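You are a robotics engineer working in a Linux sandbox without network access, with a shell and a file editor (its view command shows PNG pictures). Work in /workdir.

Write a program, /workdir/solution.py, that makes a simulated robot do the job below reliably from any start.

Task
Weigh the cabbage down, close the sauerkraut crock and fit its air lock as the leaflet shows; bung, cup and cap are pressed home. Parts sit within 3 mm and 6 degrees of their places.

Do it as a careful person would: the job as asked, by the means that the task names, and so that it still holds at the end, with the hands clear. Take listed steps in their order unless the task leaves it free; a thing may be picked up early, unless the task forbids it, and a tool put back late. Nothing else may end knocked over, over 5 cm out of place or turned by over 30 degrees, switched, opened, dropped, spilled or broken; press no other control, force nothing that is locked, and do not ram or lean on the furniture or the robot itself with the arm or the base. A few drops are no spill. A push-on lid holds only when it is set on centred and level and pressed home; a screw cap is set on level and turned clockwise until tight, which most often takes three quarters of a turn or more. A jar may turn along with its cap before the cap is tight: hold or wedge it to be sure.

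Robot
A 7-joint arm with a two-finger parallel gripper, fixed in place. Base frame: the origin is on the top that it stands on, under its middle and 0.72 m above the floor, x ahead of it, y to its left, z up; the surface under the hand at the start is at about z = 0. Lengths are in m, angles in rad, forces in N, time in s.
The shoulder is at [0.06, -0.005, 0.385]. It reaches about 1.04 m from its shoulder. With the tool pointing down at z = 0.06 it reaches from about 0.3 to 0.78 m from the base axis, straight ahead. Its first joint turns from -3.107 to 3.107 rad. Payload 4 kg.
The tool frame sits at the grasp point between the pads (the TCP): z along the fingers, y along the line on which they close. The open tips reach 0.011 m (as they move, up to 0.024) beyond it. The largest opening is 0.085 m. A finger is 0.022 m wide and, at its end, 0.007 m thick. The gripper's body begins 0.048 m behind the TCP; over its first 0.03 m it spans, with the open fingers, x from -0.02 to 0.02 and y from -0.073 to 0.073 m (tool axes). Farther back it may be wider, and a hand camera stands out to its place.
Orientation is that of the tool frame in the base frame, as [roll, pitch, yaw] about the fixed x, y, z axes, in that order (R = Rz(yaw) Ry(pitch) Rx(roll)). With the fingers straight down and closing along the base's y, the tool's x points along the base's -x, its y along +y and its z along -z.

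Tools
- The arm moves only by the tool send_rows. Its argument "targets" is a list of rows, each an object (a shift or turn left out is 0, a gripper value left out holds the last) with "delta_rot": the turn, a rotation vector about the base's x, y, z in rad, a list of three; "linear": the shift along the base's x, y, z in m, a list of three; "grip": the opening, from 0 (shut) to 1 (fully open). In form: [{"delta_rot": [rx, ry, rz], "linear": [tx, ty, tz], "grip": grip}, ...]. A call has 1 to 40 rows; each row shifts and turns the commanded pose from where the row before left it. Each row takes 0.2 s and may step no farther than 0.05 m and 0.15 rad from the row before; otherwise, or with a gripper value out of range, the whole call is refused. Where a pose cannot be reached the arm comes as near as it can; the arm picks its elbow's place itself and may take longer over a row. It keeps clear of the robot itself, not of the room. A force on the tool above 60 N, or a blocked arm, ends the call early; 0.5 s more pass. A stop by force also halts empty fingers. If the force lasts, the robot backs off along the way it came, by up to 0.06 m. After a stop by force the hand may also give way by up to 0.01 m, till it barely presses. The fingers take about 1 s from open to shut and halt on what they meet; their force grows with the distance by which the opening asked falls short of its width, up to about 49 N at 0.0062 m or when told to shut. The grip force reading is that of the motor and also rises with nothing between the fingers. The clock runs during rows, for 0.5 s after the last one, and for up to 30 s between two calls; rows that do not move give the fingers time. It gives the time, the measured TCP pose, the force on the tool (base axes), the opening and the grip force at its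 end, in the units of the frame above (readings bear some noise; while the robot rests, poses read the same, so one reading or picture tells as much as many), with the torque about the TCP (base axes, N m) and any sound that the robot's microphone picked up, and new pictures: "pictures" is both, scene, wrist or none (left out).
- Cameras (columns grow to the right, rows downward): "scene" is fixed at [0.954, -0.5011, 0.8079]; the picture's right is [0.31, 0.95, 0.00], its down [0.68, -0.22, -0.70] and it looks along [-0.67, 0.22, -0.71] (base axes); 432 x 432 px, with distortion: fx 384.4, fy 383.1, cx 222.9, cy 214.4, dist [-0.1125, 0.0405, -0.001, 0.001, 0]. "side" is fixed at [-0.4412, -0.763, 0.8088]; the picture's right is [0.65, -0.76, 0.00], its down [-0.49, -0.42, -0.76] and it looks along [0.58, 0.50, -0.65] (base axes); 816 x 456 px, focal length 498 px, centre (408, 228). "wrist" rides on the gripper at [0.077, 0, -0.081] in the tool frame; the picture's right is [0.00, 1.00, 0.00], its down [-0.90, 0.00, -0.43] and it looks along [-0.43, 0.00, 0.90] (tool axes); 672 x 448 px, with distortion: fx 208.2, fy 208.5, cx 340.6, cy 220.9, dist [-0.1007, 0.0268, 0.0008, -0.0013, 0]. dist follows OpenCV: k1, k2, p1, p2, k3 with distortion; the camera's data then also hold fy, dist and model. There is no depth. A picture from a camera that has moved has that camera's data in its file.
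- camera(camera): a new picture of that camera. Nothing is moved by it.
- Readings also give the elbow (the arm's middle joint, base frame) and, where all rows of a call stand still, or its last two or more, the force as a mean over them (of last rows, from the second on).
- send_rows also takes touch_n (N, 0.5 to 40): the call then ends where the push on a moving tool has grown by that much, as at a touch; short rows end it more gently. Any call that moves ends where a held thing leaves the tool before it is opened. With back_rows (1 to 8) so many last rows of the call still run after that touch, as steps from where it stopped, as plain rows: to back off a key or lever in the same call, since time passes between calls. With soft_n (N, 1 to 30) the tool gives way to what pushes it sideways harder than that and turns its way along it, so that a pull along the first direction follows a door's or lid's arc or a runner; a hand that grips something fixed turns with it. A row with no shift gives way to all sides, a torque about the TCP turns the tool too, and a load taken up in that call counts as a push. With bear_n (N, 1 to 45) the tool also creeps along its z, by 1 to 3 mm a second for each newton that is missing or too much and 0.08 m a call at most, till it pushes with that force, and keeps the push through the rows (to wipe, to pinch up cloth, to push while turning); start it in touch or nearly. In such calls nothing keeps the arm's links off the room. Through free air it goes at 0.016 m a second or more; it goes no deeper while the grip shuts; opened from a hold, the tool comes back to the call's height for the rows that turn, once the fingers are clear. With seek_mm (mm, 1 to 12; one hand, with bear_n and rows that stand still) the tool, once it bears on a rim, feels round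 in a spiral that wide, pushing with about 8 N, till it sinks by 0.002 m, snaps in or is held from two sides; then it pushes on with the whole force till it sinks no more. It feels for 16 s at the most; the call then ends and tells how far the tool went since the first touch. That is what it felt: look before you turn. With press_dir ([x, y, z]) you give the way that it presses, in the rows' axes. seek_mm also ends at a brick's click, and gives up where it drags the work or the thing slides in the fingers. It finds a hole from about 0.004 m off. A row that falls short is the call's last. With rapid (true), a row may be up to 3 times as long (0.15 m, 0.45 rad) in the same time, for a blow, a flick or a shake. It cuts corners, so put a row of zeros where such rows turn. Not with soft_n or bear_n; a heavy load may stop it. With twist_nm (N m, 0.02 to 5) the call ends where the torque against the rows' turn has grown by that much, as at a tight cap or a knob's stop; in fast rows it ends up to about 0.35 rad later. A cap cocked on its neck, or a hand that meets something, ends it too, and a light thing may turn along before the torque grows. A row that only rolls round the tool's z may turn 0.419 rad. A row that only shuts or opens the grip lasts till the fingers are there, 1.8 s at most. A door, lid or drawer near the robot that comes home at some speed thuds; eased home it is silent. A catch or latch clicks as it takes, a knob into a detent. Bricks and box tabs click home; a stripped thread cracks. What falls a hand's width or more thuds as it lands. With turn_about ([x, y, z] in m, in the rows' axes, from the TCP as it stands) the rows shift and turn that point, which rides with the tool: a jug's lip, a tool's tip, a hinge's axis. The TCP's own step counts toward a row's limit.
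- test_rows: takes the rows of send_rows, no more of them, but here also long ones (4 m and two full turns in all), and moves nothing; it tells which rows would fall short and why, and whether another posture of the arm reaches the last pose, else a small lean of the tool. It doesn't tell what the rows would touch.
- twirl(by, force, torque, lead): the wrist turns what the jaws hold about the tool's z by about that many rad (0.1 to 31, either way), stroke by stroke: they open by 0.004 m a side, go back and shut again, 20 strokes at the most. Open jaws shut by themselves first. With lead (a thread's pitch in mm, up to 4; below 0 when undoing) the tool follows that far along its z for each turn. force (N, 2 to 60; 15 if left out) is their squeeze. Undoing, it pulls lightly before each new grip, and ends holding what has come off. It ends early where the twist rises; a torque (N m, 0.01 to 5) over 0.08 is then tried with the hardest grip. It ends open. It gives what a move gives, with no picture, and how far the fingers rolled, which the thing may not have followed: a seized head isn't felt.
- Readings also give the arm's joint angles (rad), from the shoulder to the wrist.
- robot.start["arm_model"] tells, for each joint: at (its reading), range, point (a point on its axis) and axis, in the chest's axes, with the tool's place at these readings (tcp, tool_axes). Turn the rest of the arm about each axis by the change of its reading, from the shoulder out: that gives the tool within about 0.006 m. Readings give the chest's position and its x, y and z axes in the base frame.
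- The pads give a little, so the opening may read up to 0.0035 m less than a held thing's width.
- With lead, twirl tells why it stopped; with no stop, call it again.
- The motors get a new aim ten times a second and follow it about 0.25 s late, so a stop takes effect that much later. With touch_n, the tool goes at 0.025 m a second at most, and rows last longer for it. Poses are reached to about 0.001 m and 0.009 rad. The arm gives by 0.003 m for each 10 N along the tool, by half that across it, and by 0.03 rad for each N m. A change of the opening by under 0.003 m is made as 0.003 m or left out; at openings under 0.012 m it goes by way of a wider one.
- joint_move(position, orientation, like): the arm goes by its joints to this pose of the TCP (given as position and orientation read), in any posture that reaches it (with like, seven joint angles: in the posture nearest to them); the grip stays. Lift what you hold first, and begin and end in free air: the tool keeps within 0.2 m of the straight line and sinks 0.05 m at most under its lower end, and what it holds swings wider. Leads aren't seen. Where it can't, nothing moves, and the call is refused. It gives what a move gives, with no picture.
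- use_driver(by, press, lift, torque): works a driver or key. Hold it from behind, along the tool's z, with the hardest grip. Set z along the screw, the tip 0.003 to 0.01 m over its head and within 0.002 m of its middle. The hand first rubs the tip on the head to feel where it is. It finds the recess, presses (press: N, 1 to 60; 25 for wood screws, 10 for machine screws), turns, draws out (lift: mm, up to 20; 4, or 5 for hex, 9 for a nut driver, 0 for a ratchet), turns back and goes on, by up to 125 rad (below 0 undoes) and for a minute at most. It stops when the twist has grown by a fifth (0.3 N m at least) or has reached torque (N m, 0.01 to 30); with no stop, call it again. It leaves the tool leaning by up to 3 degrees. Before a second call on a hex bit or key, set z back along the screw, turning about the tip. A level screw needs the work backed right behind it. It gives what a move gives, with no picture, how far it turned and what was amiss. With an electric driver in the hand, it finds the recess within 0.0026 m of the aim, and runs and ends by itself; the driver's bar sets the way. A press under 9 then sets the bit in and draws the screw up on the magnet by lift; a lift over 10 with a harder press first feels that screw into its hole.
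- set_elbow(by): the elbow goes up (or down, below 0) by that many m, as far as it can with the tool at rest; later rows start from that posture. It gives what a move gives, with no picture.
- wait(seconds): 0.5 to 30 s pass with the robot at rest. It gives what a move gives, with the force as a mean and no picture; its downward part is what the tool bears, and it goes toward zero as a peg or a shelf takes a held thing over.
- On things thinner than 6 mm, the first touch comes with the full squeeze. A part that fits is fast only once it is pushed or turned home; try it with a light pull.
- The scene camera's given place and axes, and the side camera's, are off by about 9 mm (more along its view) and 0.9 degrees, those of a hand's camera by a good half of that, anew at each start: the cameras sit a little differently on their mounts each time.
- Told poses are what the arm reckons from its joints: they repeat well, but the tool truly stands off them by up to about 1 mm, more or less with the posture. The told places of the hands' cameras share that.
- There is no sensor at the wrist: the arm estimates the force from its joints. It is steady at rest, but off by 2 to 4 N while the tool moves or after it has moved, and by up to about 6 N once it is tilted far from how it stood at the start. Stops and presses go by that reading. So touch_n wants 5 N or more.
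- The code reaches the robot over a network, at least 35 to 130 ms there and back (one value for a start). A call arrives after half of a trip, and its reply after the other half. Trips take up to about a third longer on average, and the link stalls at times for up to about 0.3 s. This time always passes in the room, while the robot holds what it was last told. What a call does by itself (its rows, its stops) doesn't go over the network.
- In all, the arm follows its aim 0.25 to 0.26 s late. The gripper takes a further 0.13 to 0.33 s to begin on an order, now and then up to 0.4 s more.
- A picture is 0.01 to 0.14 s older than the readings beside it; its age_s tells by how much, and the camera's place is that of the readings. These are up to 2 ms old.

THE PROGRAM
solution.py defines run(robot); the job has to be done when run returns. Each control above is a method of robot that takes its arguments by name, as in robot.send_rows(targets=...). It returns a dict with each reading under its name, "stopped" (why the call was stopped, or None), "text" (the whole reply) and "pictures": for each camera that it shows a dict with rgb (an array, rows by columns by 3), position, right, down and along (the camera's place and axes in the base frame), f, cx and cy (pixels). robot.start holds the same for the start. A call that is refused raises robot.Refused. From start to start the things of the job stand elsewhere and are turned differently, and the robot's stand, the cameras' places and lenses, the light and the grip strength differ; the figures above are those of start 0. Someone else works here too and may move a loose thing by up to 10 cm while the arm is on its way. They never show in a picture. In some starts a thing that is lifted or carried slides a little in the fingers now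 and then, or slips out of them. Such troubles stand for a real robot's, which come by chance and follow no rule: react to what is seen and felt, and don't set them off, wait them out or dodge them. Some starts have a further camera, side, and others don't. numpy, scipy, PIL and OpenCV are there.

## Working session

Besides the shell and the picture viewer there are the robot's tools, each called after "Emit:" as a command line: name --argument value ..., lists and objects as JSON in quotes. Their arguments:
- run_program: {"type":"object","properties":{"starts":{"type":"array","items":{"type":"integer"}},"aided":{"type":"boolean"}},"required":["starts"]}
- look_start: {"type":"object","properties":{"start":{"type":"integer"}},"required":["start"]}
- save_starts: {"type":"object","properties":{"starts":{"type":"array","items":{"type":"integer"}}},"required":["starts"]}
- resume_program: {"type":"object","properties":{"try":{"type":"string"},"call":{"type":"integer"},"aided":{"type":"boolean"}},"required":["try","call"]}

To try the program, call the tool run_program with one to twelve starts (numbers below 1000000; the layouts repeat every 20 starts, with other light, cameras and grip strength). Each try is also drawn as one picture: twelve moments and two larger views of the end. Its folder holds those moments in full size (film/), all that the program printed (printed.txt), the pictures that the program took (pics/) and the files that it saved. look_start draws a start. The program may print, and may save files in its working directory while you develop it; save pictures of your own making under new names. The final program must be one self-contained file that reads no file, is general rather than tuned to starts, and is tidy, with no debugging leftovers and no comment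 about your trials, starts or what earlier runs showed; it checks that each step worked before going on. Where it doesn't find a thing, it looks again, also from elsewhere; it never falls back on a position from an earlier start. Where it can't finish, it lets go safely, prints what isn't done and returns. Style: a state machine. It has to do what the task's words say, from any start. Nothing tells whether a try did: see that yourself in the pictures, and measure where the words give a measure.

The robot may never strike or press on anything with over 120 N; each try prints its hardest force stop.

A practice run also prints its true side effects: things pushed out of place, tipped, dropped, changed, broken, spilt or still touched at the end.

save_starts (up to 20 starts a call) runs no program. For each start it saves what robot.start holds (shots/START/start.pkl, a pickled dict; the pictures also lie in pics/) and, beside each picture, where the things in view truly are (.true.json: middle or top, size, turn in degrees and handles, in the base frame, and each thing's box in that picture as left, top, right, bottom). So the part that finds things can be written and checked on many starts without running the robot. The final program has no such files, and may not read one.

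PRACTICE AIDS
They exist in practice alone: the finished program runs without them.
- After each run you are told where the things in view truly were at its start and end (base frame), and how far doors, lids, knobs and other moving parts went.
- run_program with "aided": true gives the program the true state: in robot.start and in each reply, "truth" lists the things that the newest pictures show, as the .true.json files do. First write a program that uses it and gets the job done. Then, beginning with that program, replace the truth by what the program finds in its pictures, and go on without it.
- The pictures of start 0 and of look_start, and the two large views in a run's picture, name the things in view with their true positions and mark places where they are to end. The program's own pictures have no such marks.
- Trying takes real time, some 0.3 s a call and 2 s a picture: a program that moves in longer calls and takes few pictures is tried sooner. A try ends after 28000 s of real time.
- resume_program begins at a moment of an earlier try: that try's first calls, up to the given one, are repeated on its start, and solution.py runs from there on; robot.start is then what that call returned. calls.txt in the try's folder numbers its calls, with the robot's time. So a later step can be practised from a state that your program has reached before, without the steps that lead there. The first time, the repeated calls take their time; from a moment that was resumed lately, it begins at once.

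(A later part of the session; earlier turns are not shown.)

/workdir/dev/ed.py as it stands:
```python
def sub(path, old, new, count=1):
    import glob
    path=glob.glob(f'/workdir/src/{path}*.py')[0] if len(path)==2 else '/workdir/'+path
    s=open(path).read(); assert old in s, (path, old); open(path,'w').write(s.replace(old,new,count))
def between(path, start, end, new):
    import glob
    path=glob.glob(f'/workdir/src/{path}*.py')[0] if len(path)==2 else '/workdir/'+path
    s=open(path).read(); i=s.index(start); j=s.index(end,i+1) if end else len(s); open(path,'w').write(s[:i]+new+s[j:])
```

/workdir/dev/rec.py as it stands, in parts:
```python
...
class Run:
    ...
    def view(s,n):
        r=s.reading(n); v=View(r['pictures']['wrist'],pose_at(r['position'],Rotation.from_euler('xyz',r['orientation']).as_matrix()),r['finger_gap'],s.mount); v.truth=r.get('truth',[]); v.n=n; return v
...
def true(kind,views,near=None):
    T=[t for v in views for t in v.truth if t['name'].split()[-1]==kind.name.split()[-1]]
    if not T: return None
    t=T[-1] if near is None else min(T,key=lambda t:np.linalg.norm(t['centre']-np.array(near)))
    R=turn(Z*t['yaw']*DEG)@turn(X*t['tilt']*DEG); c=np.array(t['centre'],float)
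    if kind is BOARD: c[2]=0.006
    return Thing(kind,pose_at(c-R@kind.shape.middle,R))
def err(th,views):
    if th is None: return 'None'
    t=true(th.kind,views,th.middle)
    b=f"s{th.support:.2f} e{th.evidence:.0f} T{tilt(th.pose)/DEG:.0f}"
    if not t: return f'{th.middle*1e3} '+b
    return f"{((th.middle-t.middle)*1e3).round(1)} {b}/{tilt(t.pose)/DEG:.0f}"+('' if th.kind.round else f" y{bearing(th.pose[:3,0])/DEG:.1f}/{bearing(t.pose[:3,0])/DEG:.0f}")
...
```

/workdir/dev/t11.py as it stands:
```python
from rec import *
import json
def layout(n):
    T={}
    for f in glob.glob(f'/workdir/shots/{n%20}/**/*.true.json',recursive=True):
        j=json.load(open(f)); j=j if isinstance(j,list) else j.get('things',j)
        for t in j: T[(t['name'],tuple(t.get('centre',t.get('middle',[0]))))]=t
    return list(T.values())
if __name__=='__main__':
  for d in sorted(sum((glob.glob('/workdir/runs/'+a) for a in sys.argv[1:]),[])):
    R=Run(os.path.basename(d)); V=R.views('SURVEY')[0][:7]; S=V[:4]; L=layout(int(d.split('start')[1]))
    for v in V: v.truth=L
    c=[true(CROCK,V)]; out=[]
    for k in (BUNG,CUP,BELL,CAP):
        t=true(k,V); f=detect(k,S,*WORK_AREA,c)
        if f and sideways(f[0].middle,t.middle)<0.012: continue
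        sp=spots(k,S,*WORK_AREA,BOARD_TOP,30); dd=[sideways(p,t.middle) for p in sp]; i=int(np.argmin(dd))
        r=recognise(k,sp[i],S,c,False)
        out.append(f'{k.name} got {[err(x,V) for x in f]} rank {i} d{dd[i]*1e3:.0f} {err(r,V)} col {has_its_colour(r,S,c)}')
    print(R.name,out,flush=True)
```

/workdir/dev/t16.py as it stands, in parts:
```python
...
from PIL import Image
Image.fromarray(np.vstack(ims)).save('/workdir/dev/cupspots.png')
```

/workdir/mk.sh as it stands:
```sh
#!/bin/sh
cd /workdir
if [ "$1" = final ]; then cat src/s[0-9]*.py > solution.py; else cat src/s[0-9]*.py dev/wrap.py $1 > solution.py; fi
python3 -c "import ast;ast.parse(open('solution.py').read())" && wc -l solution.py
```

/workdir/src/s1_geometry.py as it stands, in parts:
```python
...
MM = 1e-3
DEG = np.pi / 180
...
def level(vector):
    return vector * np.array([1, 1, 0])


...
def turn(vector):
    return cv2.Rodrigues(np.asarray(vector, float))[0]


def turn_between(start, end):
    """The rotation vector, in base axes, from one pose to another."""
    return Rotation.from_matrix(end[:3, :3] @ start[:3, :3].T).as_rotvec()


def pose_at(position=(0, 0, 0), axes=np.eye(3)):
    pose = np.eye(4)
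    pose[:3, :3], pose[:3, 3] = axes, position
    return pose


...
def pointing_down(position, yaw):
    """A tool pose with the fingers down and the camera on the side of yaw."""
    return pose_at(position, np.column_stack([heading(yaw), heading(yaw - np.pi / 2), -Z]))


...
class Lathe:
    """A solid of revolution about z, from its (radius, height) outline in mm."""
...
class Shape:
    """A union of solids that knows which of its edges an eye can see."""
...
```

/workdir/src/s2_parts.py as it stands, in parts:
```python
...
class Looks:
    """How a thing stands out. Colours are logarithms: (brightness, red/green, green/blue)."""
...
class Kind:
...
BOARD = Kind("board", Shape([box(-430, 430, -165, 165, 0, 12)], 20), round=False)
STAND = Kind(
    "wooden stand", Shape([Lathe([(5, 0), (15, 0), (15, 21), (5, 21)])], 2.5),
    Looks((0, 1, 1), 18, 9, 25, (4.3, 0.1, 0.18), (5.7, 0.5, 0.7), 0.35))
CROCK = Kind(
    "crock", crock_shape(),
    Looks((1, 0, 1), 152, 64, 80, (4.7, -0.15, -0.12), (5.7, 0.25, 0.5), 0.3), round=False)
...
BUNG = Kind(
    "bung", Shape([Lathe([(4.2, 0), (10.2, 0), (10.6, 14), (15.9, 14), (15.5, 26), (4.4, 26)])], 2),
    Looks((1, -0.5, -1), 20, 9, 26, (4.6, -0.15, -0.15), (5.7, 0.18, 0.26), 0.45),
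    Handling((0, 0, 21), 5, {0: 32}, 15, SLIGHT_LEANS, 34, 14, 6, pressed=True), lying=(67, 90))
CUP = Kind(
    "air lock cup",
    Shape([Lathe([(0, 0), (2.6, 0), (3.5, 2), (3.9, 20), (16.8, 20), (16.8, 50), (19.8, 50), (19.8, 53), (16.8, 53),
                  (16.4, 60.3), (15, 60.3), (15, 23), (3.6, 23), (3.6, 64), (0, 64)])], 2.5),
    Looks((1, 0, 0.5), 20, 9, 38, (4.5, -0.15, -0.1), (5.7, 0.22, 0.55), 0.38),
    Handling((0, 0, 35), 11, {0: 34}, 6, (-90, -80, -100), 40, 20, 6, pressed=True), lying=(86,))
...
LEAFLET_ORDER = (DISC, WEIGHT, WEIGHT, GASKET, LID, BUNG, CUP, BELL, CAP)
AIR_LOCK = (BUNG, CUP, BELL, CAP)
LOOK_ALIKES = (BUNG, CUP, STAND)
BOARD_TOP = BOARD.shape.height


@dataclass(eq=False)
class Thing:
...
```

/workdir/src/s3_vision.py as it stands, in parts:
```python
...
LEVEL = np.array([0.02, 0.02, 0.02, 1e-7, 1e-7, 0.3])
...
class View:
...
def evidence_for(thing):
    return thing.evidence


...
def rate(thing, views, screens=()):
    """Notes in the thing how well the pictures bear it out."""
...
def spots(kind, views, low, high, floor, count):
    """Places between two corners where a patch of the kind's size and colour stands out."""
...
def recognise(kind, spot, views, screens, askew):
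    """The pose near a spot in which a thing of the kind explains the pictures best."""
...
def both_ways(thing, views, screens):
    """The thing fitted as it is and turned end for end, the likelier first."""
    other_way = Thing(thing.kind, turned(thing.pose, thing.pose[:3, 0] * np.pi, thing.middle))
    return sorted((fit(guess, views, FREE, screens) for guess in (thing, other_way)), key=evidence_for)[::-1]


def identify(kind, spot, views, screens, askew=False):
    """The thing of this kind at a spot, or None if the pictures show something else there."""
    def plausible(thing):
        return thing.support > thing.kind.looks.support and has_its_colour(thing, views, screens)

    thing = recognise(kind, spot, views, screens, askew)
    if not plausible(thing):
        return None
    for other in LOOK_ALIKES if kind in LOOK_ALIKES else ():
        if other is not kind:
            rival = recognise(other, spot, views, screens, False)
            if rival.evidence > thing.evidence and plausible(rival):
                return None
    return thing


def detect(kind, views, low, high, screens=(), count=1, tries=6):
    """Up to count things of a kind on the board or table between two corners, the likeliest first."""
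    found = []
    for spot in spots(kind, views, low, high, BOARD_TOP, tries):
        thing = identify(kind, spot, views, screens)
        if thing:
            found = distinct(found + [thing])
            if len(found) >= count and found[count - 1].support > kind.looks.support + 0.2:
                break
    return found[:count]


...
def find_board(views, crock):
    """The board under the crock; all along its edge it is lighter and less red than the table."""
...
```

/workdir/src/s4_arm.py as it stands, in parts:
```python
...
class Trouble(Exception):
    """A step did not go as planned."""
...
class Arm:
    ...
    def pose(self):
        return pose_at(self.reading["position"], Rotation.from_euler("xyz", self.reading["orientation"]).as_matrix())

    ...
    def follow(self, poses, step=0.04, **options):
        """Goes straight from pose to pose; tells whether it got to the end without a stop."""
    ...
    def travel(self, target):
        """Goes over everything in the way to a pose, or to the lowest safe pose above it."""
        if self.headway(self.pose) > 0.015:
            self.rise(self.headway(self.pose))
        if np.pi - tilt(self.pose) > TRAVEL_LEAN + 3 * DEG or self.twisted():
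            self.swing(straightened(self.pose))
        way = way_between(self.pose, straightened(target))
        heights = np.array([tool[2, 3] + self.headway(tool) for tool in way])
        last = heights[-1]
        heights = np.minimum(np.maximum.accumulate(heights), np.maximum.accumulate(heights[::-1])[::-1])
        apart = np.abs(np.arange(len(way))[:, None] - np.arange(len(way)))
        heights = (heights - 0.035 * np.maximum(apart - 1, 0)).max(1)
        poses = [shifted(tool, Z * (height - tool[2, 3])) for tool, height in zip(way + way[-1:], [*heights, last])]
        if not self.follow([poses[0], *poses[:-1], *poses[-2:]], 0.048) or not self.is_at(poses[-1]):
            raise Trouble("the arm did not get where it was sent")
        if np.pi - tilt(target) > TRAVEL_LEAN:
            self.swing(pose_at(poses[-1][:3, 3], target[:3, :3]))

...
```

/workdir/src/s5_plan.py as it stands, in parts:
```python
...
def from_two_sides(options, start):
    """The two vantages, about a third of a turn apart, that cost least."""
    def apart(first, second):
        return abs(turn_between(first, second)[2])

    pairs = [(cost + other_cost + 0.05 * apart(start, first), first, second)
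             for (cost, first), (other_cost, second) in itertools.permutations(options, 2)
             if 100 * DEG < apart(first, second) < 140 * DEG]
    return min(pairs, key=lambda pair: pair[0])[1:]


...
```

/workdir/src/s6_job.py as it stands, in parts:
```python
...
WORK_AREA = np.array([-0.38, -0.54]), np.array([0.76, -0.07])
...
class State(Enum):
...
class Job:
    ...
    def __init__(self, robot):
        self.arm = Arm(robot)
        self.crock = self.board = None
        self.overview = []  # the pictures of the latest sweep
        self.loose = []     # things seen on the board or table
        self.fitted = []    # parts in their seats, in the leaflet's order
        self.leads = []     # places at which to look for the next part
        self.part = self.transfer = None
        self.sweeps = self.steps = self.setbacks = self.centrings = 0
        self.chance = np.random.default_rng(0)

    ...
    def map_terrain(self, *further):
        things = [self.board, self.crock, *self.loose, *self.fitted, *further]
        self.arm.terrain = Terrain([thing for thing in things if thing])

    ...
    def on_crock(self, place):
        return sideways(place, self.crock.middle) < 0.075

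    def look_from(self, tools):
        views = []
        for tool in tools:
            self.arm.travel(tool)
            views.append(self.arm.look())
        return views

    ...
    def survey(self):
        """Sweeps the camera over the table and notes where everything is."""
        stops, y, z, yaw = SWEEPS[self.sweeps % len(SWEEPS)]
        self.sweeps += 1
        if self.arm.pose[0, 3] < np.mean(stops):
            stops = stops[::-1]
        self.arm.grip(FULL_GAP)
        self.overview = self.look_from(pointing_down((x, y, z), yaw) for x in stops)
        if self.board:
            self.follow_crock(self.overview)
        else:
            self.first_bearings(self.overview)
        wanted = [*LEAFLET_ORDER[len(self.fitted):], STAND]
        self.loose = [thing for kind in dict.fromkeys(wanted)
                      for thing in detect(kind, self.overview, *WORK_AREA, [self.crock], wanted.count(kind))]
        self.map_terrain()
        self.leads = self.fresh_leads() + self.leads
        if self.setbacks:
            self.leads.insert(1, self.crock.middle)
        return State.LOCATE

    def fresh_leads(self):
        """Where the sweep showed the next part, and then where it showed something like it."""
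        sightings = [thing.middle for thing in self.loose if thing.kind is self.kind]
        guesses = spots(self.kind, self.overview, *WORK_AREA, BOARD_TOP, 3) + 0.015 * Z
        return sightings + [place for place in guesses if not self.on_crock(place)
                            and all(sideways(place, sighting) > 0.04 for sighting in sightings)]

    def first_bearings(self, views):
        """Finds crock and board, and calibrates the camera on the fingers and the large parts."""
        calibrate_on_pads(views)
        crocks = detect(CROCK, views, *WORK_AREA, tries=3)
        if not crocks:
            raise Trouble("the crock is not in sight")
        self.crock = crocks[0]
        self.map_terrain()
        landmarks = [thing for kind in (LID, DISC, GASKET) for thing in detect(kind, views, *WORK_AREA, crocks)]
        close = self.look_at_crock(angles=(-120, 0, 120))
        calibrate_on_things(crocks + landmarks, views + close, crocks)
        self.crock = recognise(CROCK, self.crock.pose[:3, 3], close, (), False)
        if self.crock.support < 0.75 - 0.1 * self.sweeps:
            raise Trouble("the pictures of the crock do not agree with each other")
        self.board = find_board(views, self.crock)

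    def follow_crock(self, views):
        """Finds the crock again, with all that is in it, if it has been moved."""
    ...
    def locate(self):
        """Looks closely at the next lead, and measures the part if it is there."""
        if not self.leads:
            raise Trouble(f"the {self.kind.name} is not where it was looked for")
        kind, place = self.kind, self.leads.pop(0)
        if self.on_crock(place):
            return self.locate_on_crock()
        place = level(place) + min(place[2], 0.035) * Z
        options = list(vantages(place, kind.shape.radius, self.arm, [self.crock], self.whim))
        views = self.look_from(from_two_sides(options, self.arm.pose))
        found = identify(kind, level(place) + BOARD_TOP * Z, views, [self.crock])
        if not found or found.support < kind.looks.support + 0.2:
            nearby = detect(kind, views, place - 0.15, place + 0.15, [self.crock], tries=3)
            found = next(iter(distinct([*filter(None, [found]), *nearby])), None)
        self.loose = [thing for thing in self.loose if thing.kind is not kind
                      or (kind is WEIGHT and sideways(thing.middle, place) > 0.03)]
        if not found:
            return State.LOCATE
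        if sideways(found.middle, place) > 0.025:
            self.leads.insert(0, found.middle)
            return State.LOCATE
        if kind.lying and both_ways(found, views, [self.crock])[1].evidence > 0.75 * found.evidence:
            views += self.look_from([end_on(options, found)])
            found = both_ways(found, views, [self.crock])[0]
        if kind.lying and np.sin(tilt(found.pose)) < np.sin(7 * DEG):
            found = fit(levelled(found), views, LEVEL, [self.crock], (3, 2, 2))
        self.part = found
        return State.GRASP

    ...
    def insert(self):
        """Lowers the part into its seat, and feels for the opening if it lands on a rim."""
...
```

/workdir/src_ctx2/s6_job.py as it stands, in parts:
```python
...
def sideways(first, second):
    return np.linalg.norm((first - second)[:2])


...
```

```bash
cd /workdir && cp -r src /tmp/src_017 && cat dev/ed.py && cat > /tmp/e.py <<'E'
import sys; sys.path.insert(0,'/workdir/dev')
from ed import *
sub('s2','Looks((1, 0, 0.5), 20, 9, 38,','Looks((1, 0, 0.25), 20, 9, 38,')
sub('s2','''BOARD_TOP = BOARD.shape.height
''','''BOARD_TOP = BOARD.shape.height
STAND_ON_BOARD = pose_at((346 * MM, 28 * MM, BOARD_TOP))    # the stand is a fixed part of the board
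''')
sub('s3','''    if not plausible(thing):
        return None
    for other in LOOK''','''    stands = [screen.middle for screen in screens if screen.kind is STAND]
    if not plausible(thing) or any(np.linalg.norm(thing.middle - stand) < 14 * MM for stand in stands):
        return None
    for other in LOOK''')
sub('s3','count=1, tries=6)','count=1, tries=8)')
sub('s5','''    """The two vantages, about a third of a turn apart, that cost least."""
    def apart(first, second):
        return abs(turn_between(first, second)[2])

    pairs = [(cost + other_cost + 0.05 * apart(start, first), first, second)
             for (cost, first), (other_cost, second) in itertools.permutations(options, 2)
             if 100 * DEG < apart(first, second) < 140 * DEG]
    return min(pairs, key=lambda pair: pair[0])[1:]
''','''    """The two vantages, if possible a third of a turn apart, that cost least; none if they are out of reach."""
    def apart(first, second):
        return abs(turn_between(first, second)[2])

    for least in (100 * DEG, 50 * DEG):
        pairs = [(cost + other_cost + 0.05 * apart(start, first), first, second)
                 for (cost, first), (other_cost, second) in itertools.permutations(options, 2)
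                 if least < apart(first, second) < 140 * DEG and cost + other_cost < np.inf]
        if pairs:
            return min(pairs, key=lambda pair: pair[0])[1:]
    return ()
''')
sub('s6','''        self.crock = self.board = None
        self.overview = []  # the pictures of the latest sweep
''','''        self.crock = self.board = self.stand = None
''')
sub('s6','things = [self.board, self.crock, *self.loose','things = [self.board, self.stand, self.crock, *self.loose')
s=open('/workdir/src/s6_job.py').read()
a=s.index('        self.overview = self.look_from('); b=s.index('    def first_bearings')
s=s[:a]+'''        views = self.look_from(pointing_down((x, y, z), yaw) for x in stops)
        if self.board:
            self.follow_crock(views)
        else:
            self.first_bearings(views)
        wanted = LEAFLET_ORDER[len(self.fitted):]
        self.loose = [thing for kind in dict.fromkeys(wanted)
                      for thing in detect(kind, views, *WORK_AREA, [self.crock, self.stand], wanted.count(kind))]
        self.map_terrain()
        self.leads = self.sightings() + self.guesses(views) + self.leads
        if self.setbacks:
            self.leads.insert(1, self.crock.middle)
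        return State.LOCATE

    def sightings(self):
        """Where the latest sweep showed the next part."""
        return [thing.middle for thing in self.loose if thing.kind is self.kind]

    def guesses(self, views):
        """Further places at which the pictures show something like the next part."""
        places = spots(self.kind, views, *WORK_AREA, BOARD_TOP, min(3 + 2 * self.setbacks, 8)) + 0.015 * Z
        return [place for place in places if not self.on_crock(place)
                and all(sideways(place, known) > 0.025 for known in [self.stand.middle, *self.sightings()])]

'''+s[b:]
open('/workdir/src/s6_job.py','w').write(s)
sub('s6','''        self.board = find_board(views, self.crock)
''','''        self.board = find_board(views, self.crock)
        self.stand = Thing(STAND, self.board.pose @ STAND_ON_BOARD)
''')
sub('s6','''        self.leads = self.fresh_leads()
        return State.LOCATE
''','''        self.leads = self.sightings()
        return State.LOCATE if self.leads else State.SURVEY
''')
sub('s6','''        kind, place = self.kind, self.leads.pop(0)
''','''        kind, place, screens = self.kind, self.leads.pop(0), [self.crock, self.stand]
''')
sub('s6','''        found = identify(kind, level(place) + BOARD_TOP * Z, views, [self.crock])
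''','''        if not views:
            return State.LOCATE
        found = identify(kind, level(place) + BOARD_TOP * Z, views, screens)
''')
sub('s6','place + 0.15, [self.crock], tries=3)','place + 0.15, screens, tries=4)')
sub('s6','both_ways(found, views, [self.crock])[1]','both_ways(found, views, screens)[1]')
sub('s6','both_ways(found, views, [self.crock])[0]','both_ways(found, views, screens)[0]')
sub('s6','views, LEVEL, [self.crock], (3, 2, 2))','views, LEVEL, screens, (3, 2, 2))')
E
python3 /tmp/e.py && ./mk.sh && diff -r /tmp/src_017 src | head -150
```

```text
def sub(path, old, new, count=1):
    import glob
    path=glob.glob(f'/workdir/src/{path}*.py')[0] if len(path)==2 else '/workdir/'+path
    s=open(path).read(); assert old in s, (path, old); open(path,'w').write(s.replace(old,new,count))
def between(path, start, end, new):
    import glob
    path=glob.glob(f'/workdir/src/{path}*.py')[0] if len(path)==2 else '/workdir/'+path
    s=open(path).read(); i=s.index(start); j=s.index(end,i+1) if end else len(s); open(path,'w').write(s[:i]+new+s[j:])
1823 solution.py
diff -r /tmp/src_017/s2_parts.py src/s2_parts.py
99c99
<     Looks((1, 0, 0.5), 20, 9, 38, (4.5, -0.15, -0.1), (5.7, 0.22, 0.55), 0.38),
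---
>     Looks((1, 0, 0.25), 20, 9, 38, (4.5, -0.15, -0.1), (5.7, 0.22, 0.55), 0.38),
115a116
> STAND_ON_BOARD = pose_at((346 * MM, 28 * MM, BOARD_TOP))    # the stand is a fixed part of the board
diff -r /tmp/src_017/s3_vision.py src/s3_vision.py
288c288,289
<     if not plausible(thing):
---
>     stands = [screen.middle for screen in screens if screen.kind is STAND]
>     if not plausible(thing) or any(np.linalg.norm(thing.middle - stand) < 14 * MM for stand in stands):
298c299
< def detect(kind, views, low, high, screens=(), count=1, tries=6):
---
> def detect(kind, views, low, high, screens=(), count=1, tries=8):
diff -r /tmp/src_017/s5_plan.py src/s5_plan.py
142c142
<     """The two vantages, about a third of a turn apart, that cost least."""
---
>     """The two vantages, if possible a third of a turn apart, that cost least; none if they are out of reach."""
146,149c146,152
<     pairs = [(cost + other_cost + 0.05 * apart(start, first), first, second)
<              for (cost, first), (other_cost, second) in itertools.permutations(options, 2)
<              if 100 * DEG < apart(first, second) < 140 * DEG]
<     return min(pairs, key=lambda pair: pair[0])[1:]
---
>     for least in (100 * DEG, 50 * DEG):
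>         pairs = [(cost + other_cost + 0.05 * apart(start, first), first, second)
>                  for (cost, first), (other_cost, second) in itertools.permutations(options, 2)
>                  if least < apart(first, second) < 140 * DEG and cost + other_cost < np.inf]
>         if pairs:
>             return min(pairs, key=lambda pair: pair[0])[1:]
>     return ()
diff -r /tmp/src_017/s6_job.py src/s6_job.py
41,42c41
<         self.crock = self.board = None
<         self.overview = []  # the pictures of the latest sweep
---
>         self.crock = self.board = self.stand = None
80c79
<         things = [self.board, self.crock, *self.loose, *self.fitted, *further]
---
>         things = [self.board, self.stand, self.crock, *self.loose, *self.fitted, *further]
148c147
<         self.overview = self.look_from(pointing_down((x, y, z), yaw) for x in stops)
---
>         views = self.look_from(pointing_down((x, y, z), yaw) for x in stops)
150c149
<             self.follow_crock(self.overview)
---
>             self.follow_crock(views)
152,153c151,152
<             self.first_bearings(self.overview)
<         wanted = [*LEAFLET_ORDER[len(self.fitted):], STAND]
---
>             self.first_bearings(views)
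>         wanted = LEAFLET_ORDER[len(self.fitted):]
155c154
<                       for thing in detect(kind, self.overview, *WORK_AREA, [self.crock], wanted.count(kind))]
---
>                       for thing in detect(kind, views, *WORK_AREA, [self.crock, self.stand], wanted.count(kind))]
157c156
<         self.leads = self.fresh_leads() + self.leads
---
>         self.leads = self.sightings() + self.guesses(views) + self.leads
162,167c161,169
<     def fresh_leads(self):
<         """Where the sweep showed the next part, and then where it showed something like it."""
<         sightings = [thing.middle for thing in self.loose if thing.kind is self.kind]
<         guesses = spots(self.kind, self.overview, *WORK_AREA, BOARD_TOP, 3) + 0.015 * Z
<         return sightings + [place for place in guesses if not self.on_crock(place)
<                             and all(sideways(place, sighting) > 0.04 for sighting in sightings)]
---
>     def sightings(self):
>         """Where the latest sweep showed the next part."""
>         return [thing.middle for thing in self.loose if thing.kind is self.kind]
> 
>     def guesses(self, views):
>         """Further places at which the pictures show something like the next part."""
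>         places = spots(self.kind, views, *WORK_AREA, BOARD_TOP, min(3 + 2 * self.setbacks, 8)) + 0.015 * Z
>         return [place for place in places if not self.on_crock(place)
>                 and all(sideways(place, known) > 0.025 for known in [self.stand.middle, *self.sightings()])]
183a186
>         self.stand = Thing(STAND, self.board.pose @ STAND_ON_BOARD)
215c218
<         kind, place = self.kind, self.leads.pop(0)
---
>         kind, place, screens = self.kind, self.leads.pop(0), [self.crock, self.stand]
221c224,226
<         found = identify(kind, level(place) + BOARD_TOP * Z, views, [self.crock])
---
>         if not views:
>             return State.LOCATE
>         found = identify(kind, level(place) + BOARD_TOP * Z, views, screens)
223c228
<             nearby = detect(kind, views, place - 0.15, place + 0.15, [self.crock], tries=3)
---
>             nearby = detect(kind, views, place - 0.15, place + 0.15, screens, tries=4)
232c237
<         if kind.lying and both_ways(found, views, [self.crock])[1].evidence > 0.75 * found.evidence:
---
>         if kind.lying and both_ways(found, views, screens)[1].evidence > 0.75 * found.evidence:
234c239
<             found = both_ways(found, views, [self.crock])[0]
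---
>             found = both_ways(found, views, screens)[0]
236c241
<             found = fit(levelled(found), views, LEVEL, [self.crock], (3, 2, 2))
---
>             found = fit(levelled(found), views, LEVEL, screens, (3, 2, 2))
391,392c396,397
<         self.leads = self.fresh_leads()
<         return State.LOCATE
---
>         self.leads = self.sightings()
>         return State.LOCATE if self.leads else State.SURVEY
```

```bash
cd /workdir && cat > /tmp/e.py <<'E'
import sys; sys.path.insert(0,'/workdir/dev')
from ed import *
sub('s4','''            raise Trouble("the arm did not get where it was sent")
''','''            reached = np.argmin([np.linalg.norm(tool - self.pose) for tool in poses])
            self.follow(poses[reached::-1])
            raise Trouble("the arm did not get where it was sent, and went back")
''')
E
python3 /tmp/e.py && ./mk.sh && cd dev && cat > t19.py <<'E'
from t11 import *
def vec(l): return np.array(re.search(r'\[(.*?)\]',l)[1].split(),float)*1e-3
for d in sorted(sum((glob.glob('/workdir/runs/'+a) for a in sys.argv[1:]),[])):
    R=Run(os.path.basename(d)); L=layout(int(d.split('start')[1])); ns=R.secs[0][1][:4]; S=[R.view(n) for n in ns]
    for v in S: v.truth=L
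    b=[l for l in open(d+'/log.txt') if l.startswith(' survey board')][0]
    B=pose_at(level(vec(b)),turn(Z*float(re.search(r' y(-?[\d.]+)',b)[1])*DEG))
    c=[true(CROCK,S),Thing(STAND,B@STAND_ON_BOARD)]; out=[f'stand s{rate(c[1],S).support:.2f}']
    for k in (BUNG,CUP):
        t=true(k,S); f=detect(k,S,*WORK_AREA,c)
        if not(f and sideways(f[0].middle,t.middle)<0.012): out.append(f'{k.name} got {[err(x,S) for x in f]}')
        x=identify(k,c[1].pose[:3,3],S,c)
        if x: out.append(f'FALSE {k.name} on stand {x.support:.2f}')
    print(R.name,out,flush=True)
E
(timeout 550 python3 t19.py '012*' '016*' > a.txt &  timeout 550 python3 t19.py '017*' '010*' > b.txt; wait); cat a.txt b.txt
```

```text
1825 solution.py
012_start100 ['stand s0.79']
012_start101 ['stand s0.64']
012_start102 ['stand s0.71']
012_start103 ['stand s0.77']
012_start104 ['stand s0.78']
012_start105 ['stand s0.75']
012_start106 ['stand s0.77']
012_start107 ['stand s0.82']
016_start104 ['stand s0.81']
016_start108 ['stand s0.86', 'FALSE air lock cup on stand 0.48']
016_start109 ['stand s0.87']
016_start110 ['stand s0.76']
016_start111 ['stand s0.82']
016_start112 ['stand s0.85']
016_start113 ['stand s0.67']
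016_start114 ['stand s0.80']
010_start12 ['stand s0.83']
010_start13 ['stand s0.76']
010_start2 ['stand s0.78']
010_start8 ['stand s0.82']
017_start115 ['stand s0.66']
017_start116 ['stand s0.79']
017_start117 ['stand s0.70']
017_start118 ['stand s0.80']
017_start119 ['stand s0.69']
017_start220 ['stand s0.83']
017_start221 ['stand s0.73']
017_start222 ['stand s0.83']
017_start223 ['stand s0.74', 'air lock cup got []']
017_start224 ['stand s0.76']
017_start225 ['stand s0.79']
017_start226 ['stand s0.84', "air lock cup got ['[ 13.5  -1.8 -16.5] s0.44 e97 T71/86']"]
```

```bash
cd /workdir && cat > /tmp/e.py <<'E'
import sys; sys.path.insert(0,'/workdir/dev')
from ed import *
sub('s3','''    stands = [screen.middle for screen in screens if screen.kind is STAND]
    if not plausible(thing) or any(np.linalg.norm(thing.middle - stand) < 14 * MM for stand in stands):
''','''    is_stand = any(screen.kind is STAND and sideways(thing.middle, screen.middle) < 25 * MM for screen in screens)
    if is_stand or not plausible(thing):
''')
between('s2','STAND = Kind(','CROCK = Kind(','STAND = Kind("wooden stand", Shape([Lathe([(5, 0), (15, 0), (15, 21), (5, 21)])], 2.5))\n')
sub('s2','LOOK_ALIKES = (BUNG, CUP, STAND)','LOOK_ALIKES = {BUNG: CUP, CUP: BUNG}')
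between('s3','    for other in LOOK_ALIKES if','    return thing\n','''    if kind in LOOK_ALIKES:
        rival = recognise(LOOK_ALIKES[kind], spot, views, screens, False)
        if rival.evidence > thing.evidence and plausible(rival):
            return None
''')
E
python3 /tmp/e.py && ./mk.sh && grep -n -A18 '^def identify' src/s3_vision.py && cd dev && sed -i "s/{x.support:.2f}')/{x.support:.2f} {(x.middle-c[1].middle)*1e3} {err(x,S)}')/" t19.py && (timeout 550 python3 t19.py '012*' '016*' '007*' '008*' > a.txt &  timeout 550 python3 t19.py '017*' '010*' '011*' '009*' > b.txt; wait); cat a.txt b.txt | grep -v "'\]$" ; cat a.txt b.txt | grep FALSE;  cat a.txt b.txt | grep got; cat a.txt b.txt | wc -l
```

```text
1822 solution.py
282:def identify(kind, spot, views, screens, askew=False):
283-    """The thing of this kind at a spot, or None if the pictures show something else there."""
284-    def plausible(thing):
285-        return thing.support > thing.kind.looks.support and has_its_colour(thing, views, screens)
286-
287-    thing = recognise(kind, spot, views, screens, askew)
288-    is_stand = any(screen.kind is STAND and sideways(thing.middle, screen.middle) < 25 * MM for screen in screens)
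289-    if is_stand or not plausible(thing):
290-        return None
291-    if kind in LOOK_ALIKES:
292-        rival = recognise(LOOK_ALIKES[kind], spot, views, screens, False)
293-        if rival.evidence > thing.evidence and plausible(rival):
294-            return None
295-    return thing
296-
297-
298-def detect(kind, views, low, high, screens=(), count=1, tries=8):
299-    """Up to count things of a kind on the board or table between two corners, the likeliest first."""
300-    found = []
017_start226 ['stand s0.84', "air lock cup got ['[ 13.5  -1.8 -16.5] s0.44 e97 T71/86']"]
011_start6 ['stand s0.74', 'air lock cup got []']
017_start223 ['stand s0.74', 'air lock cup got []']
017_start226 ['stand s0.84', "air lock cup got ['[ 13.5  -1.8 -16.5] s0.44 e97 T71/86']"]
53
```

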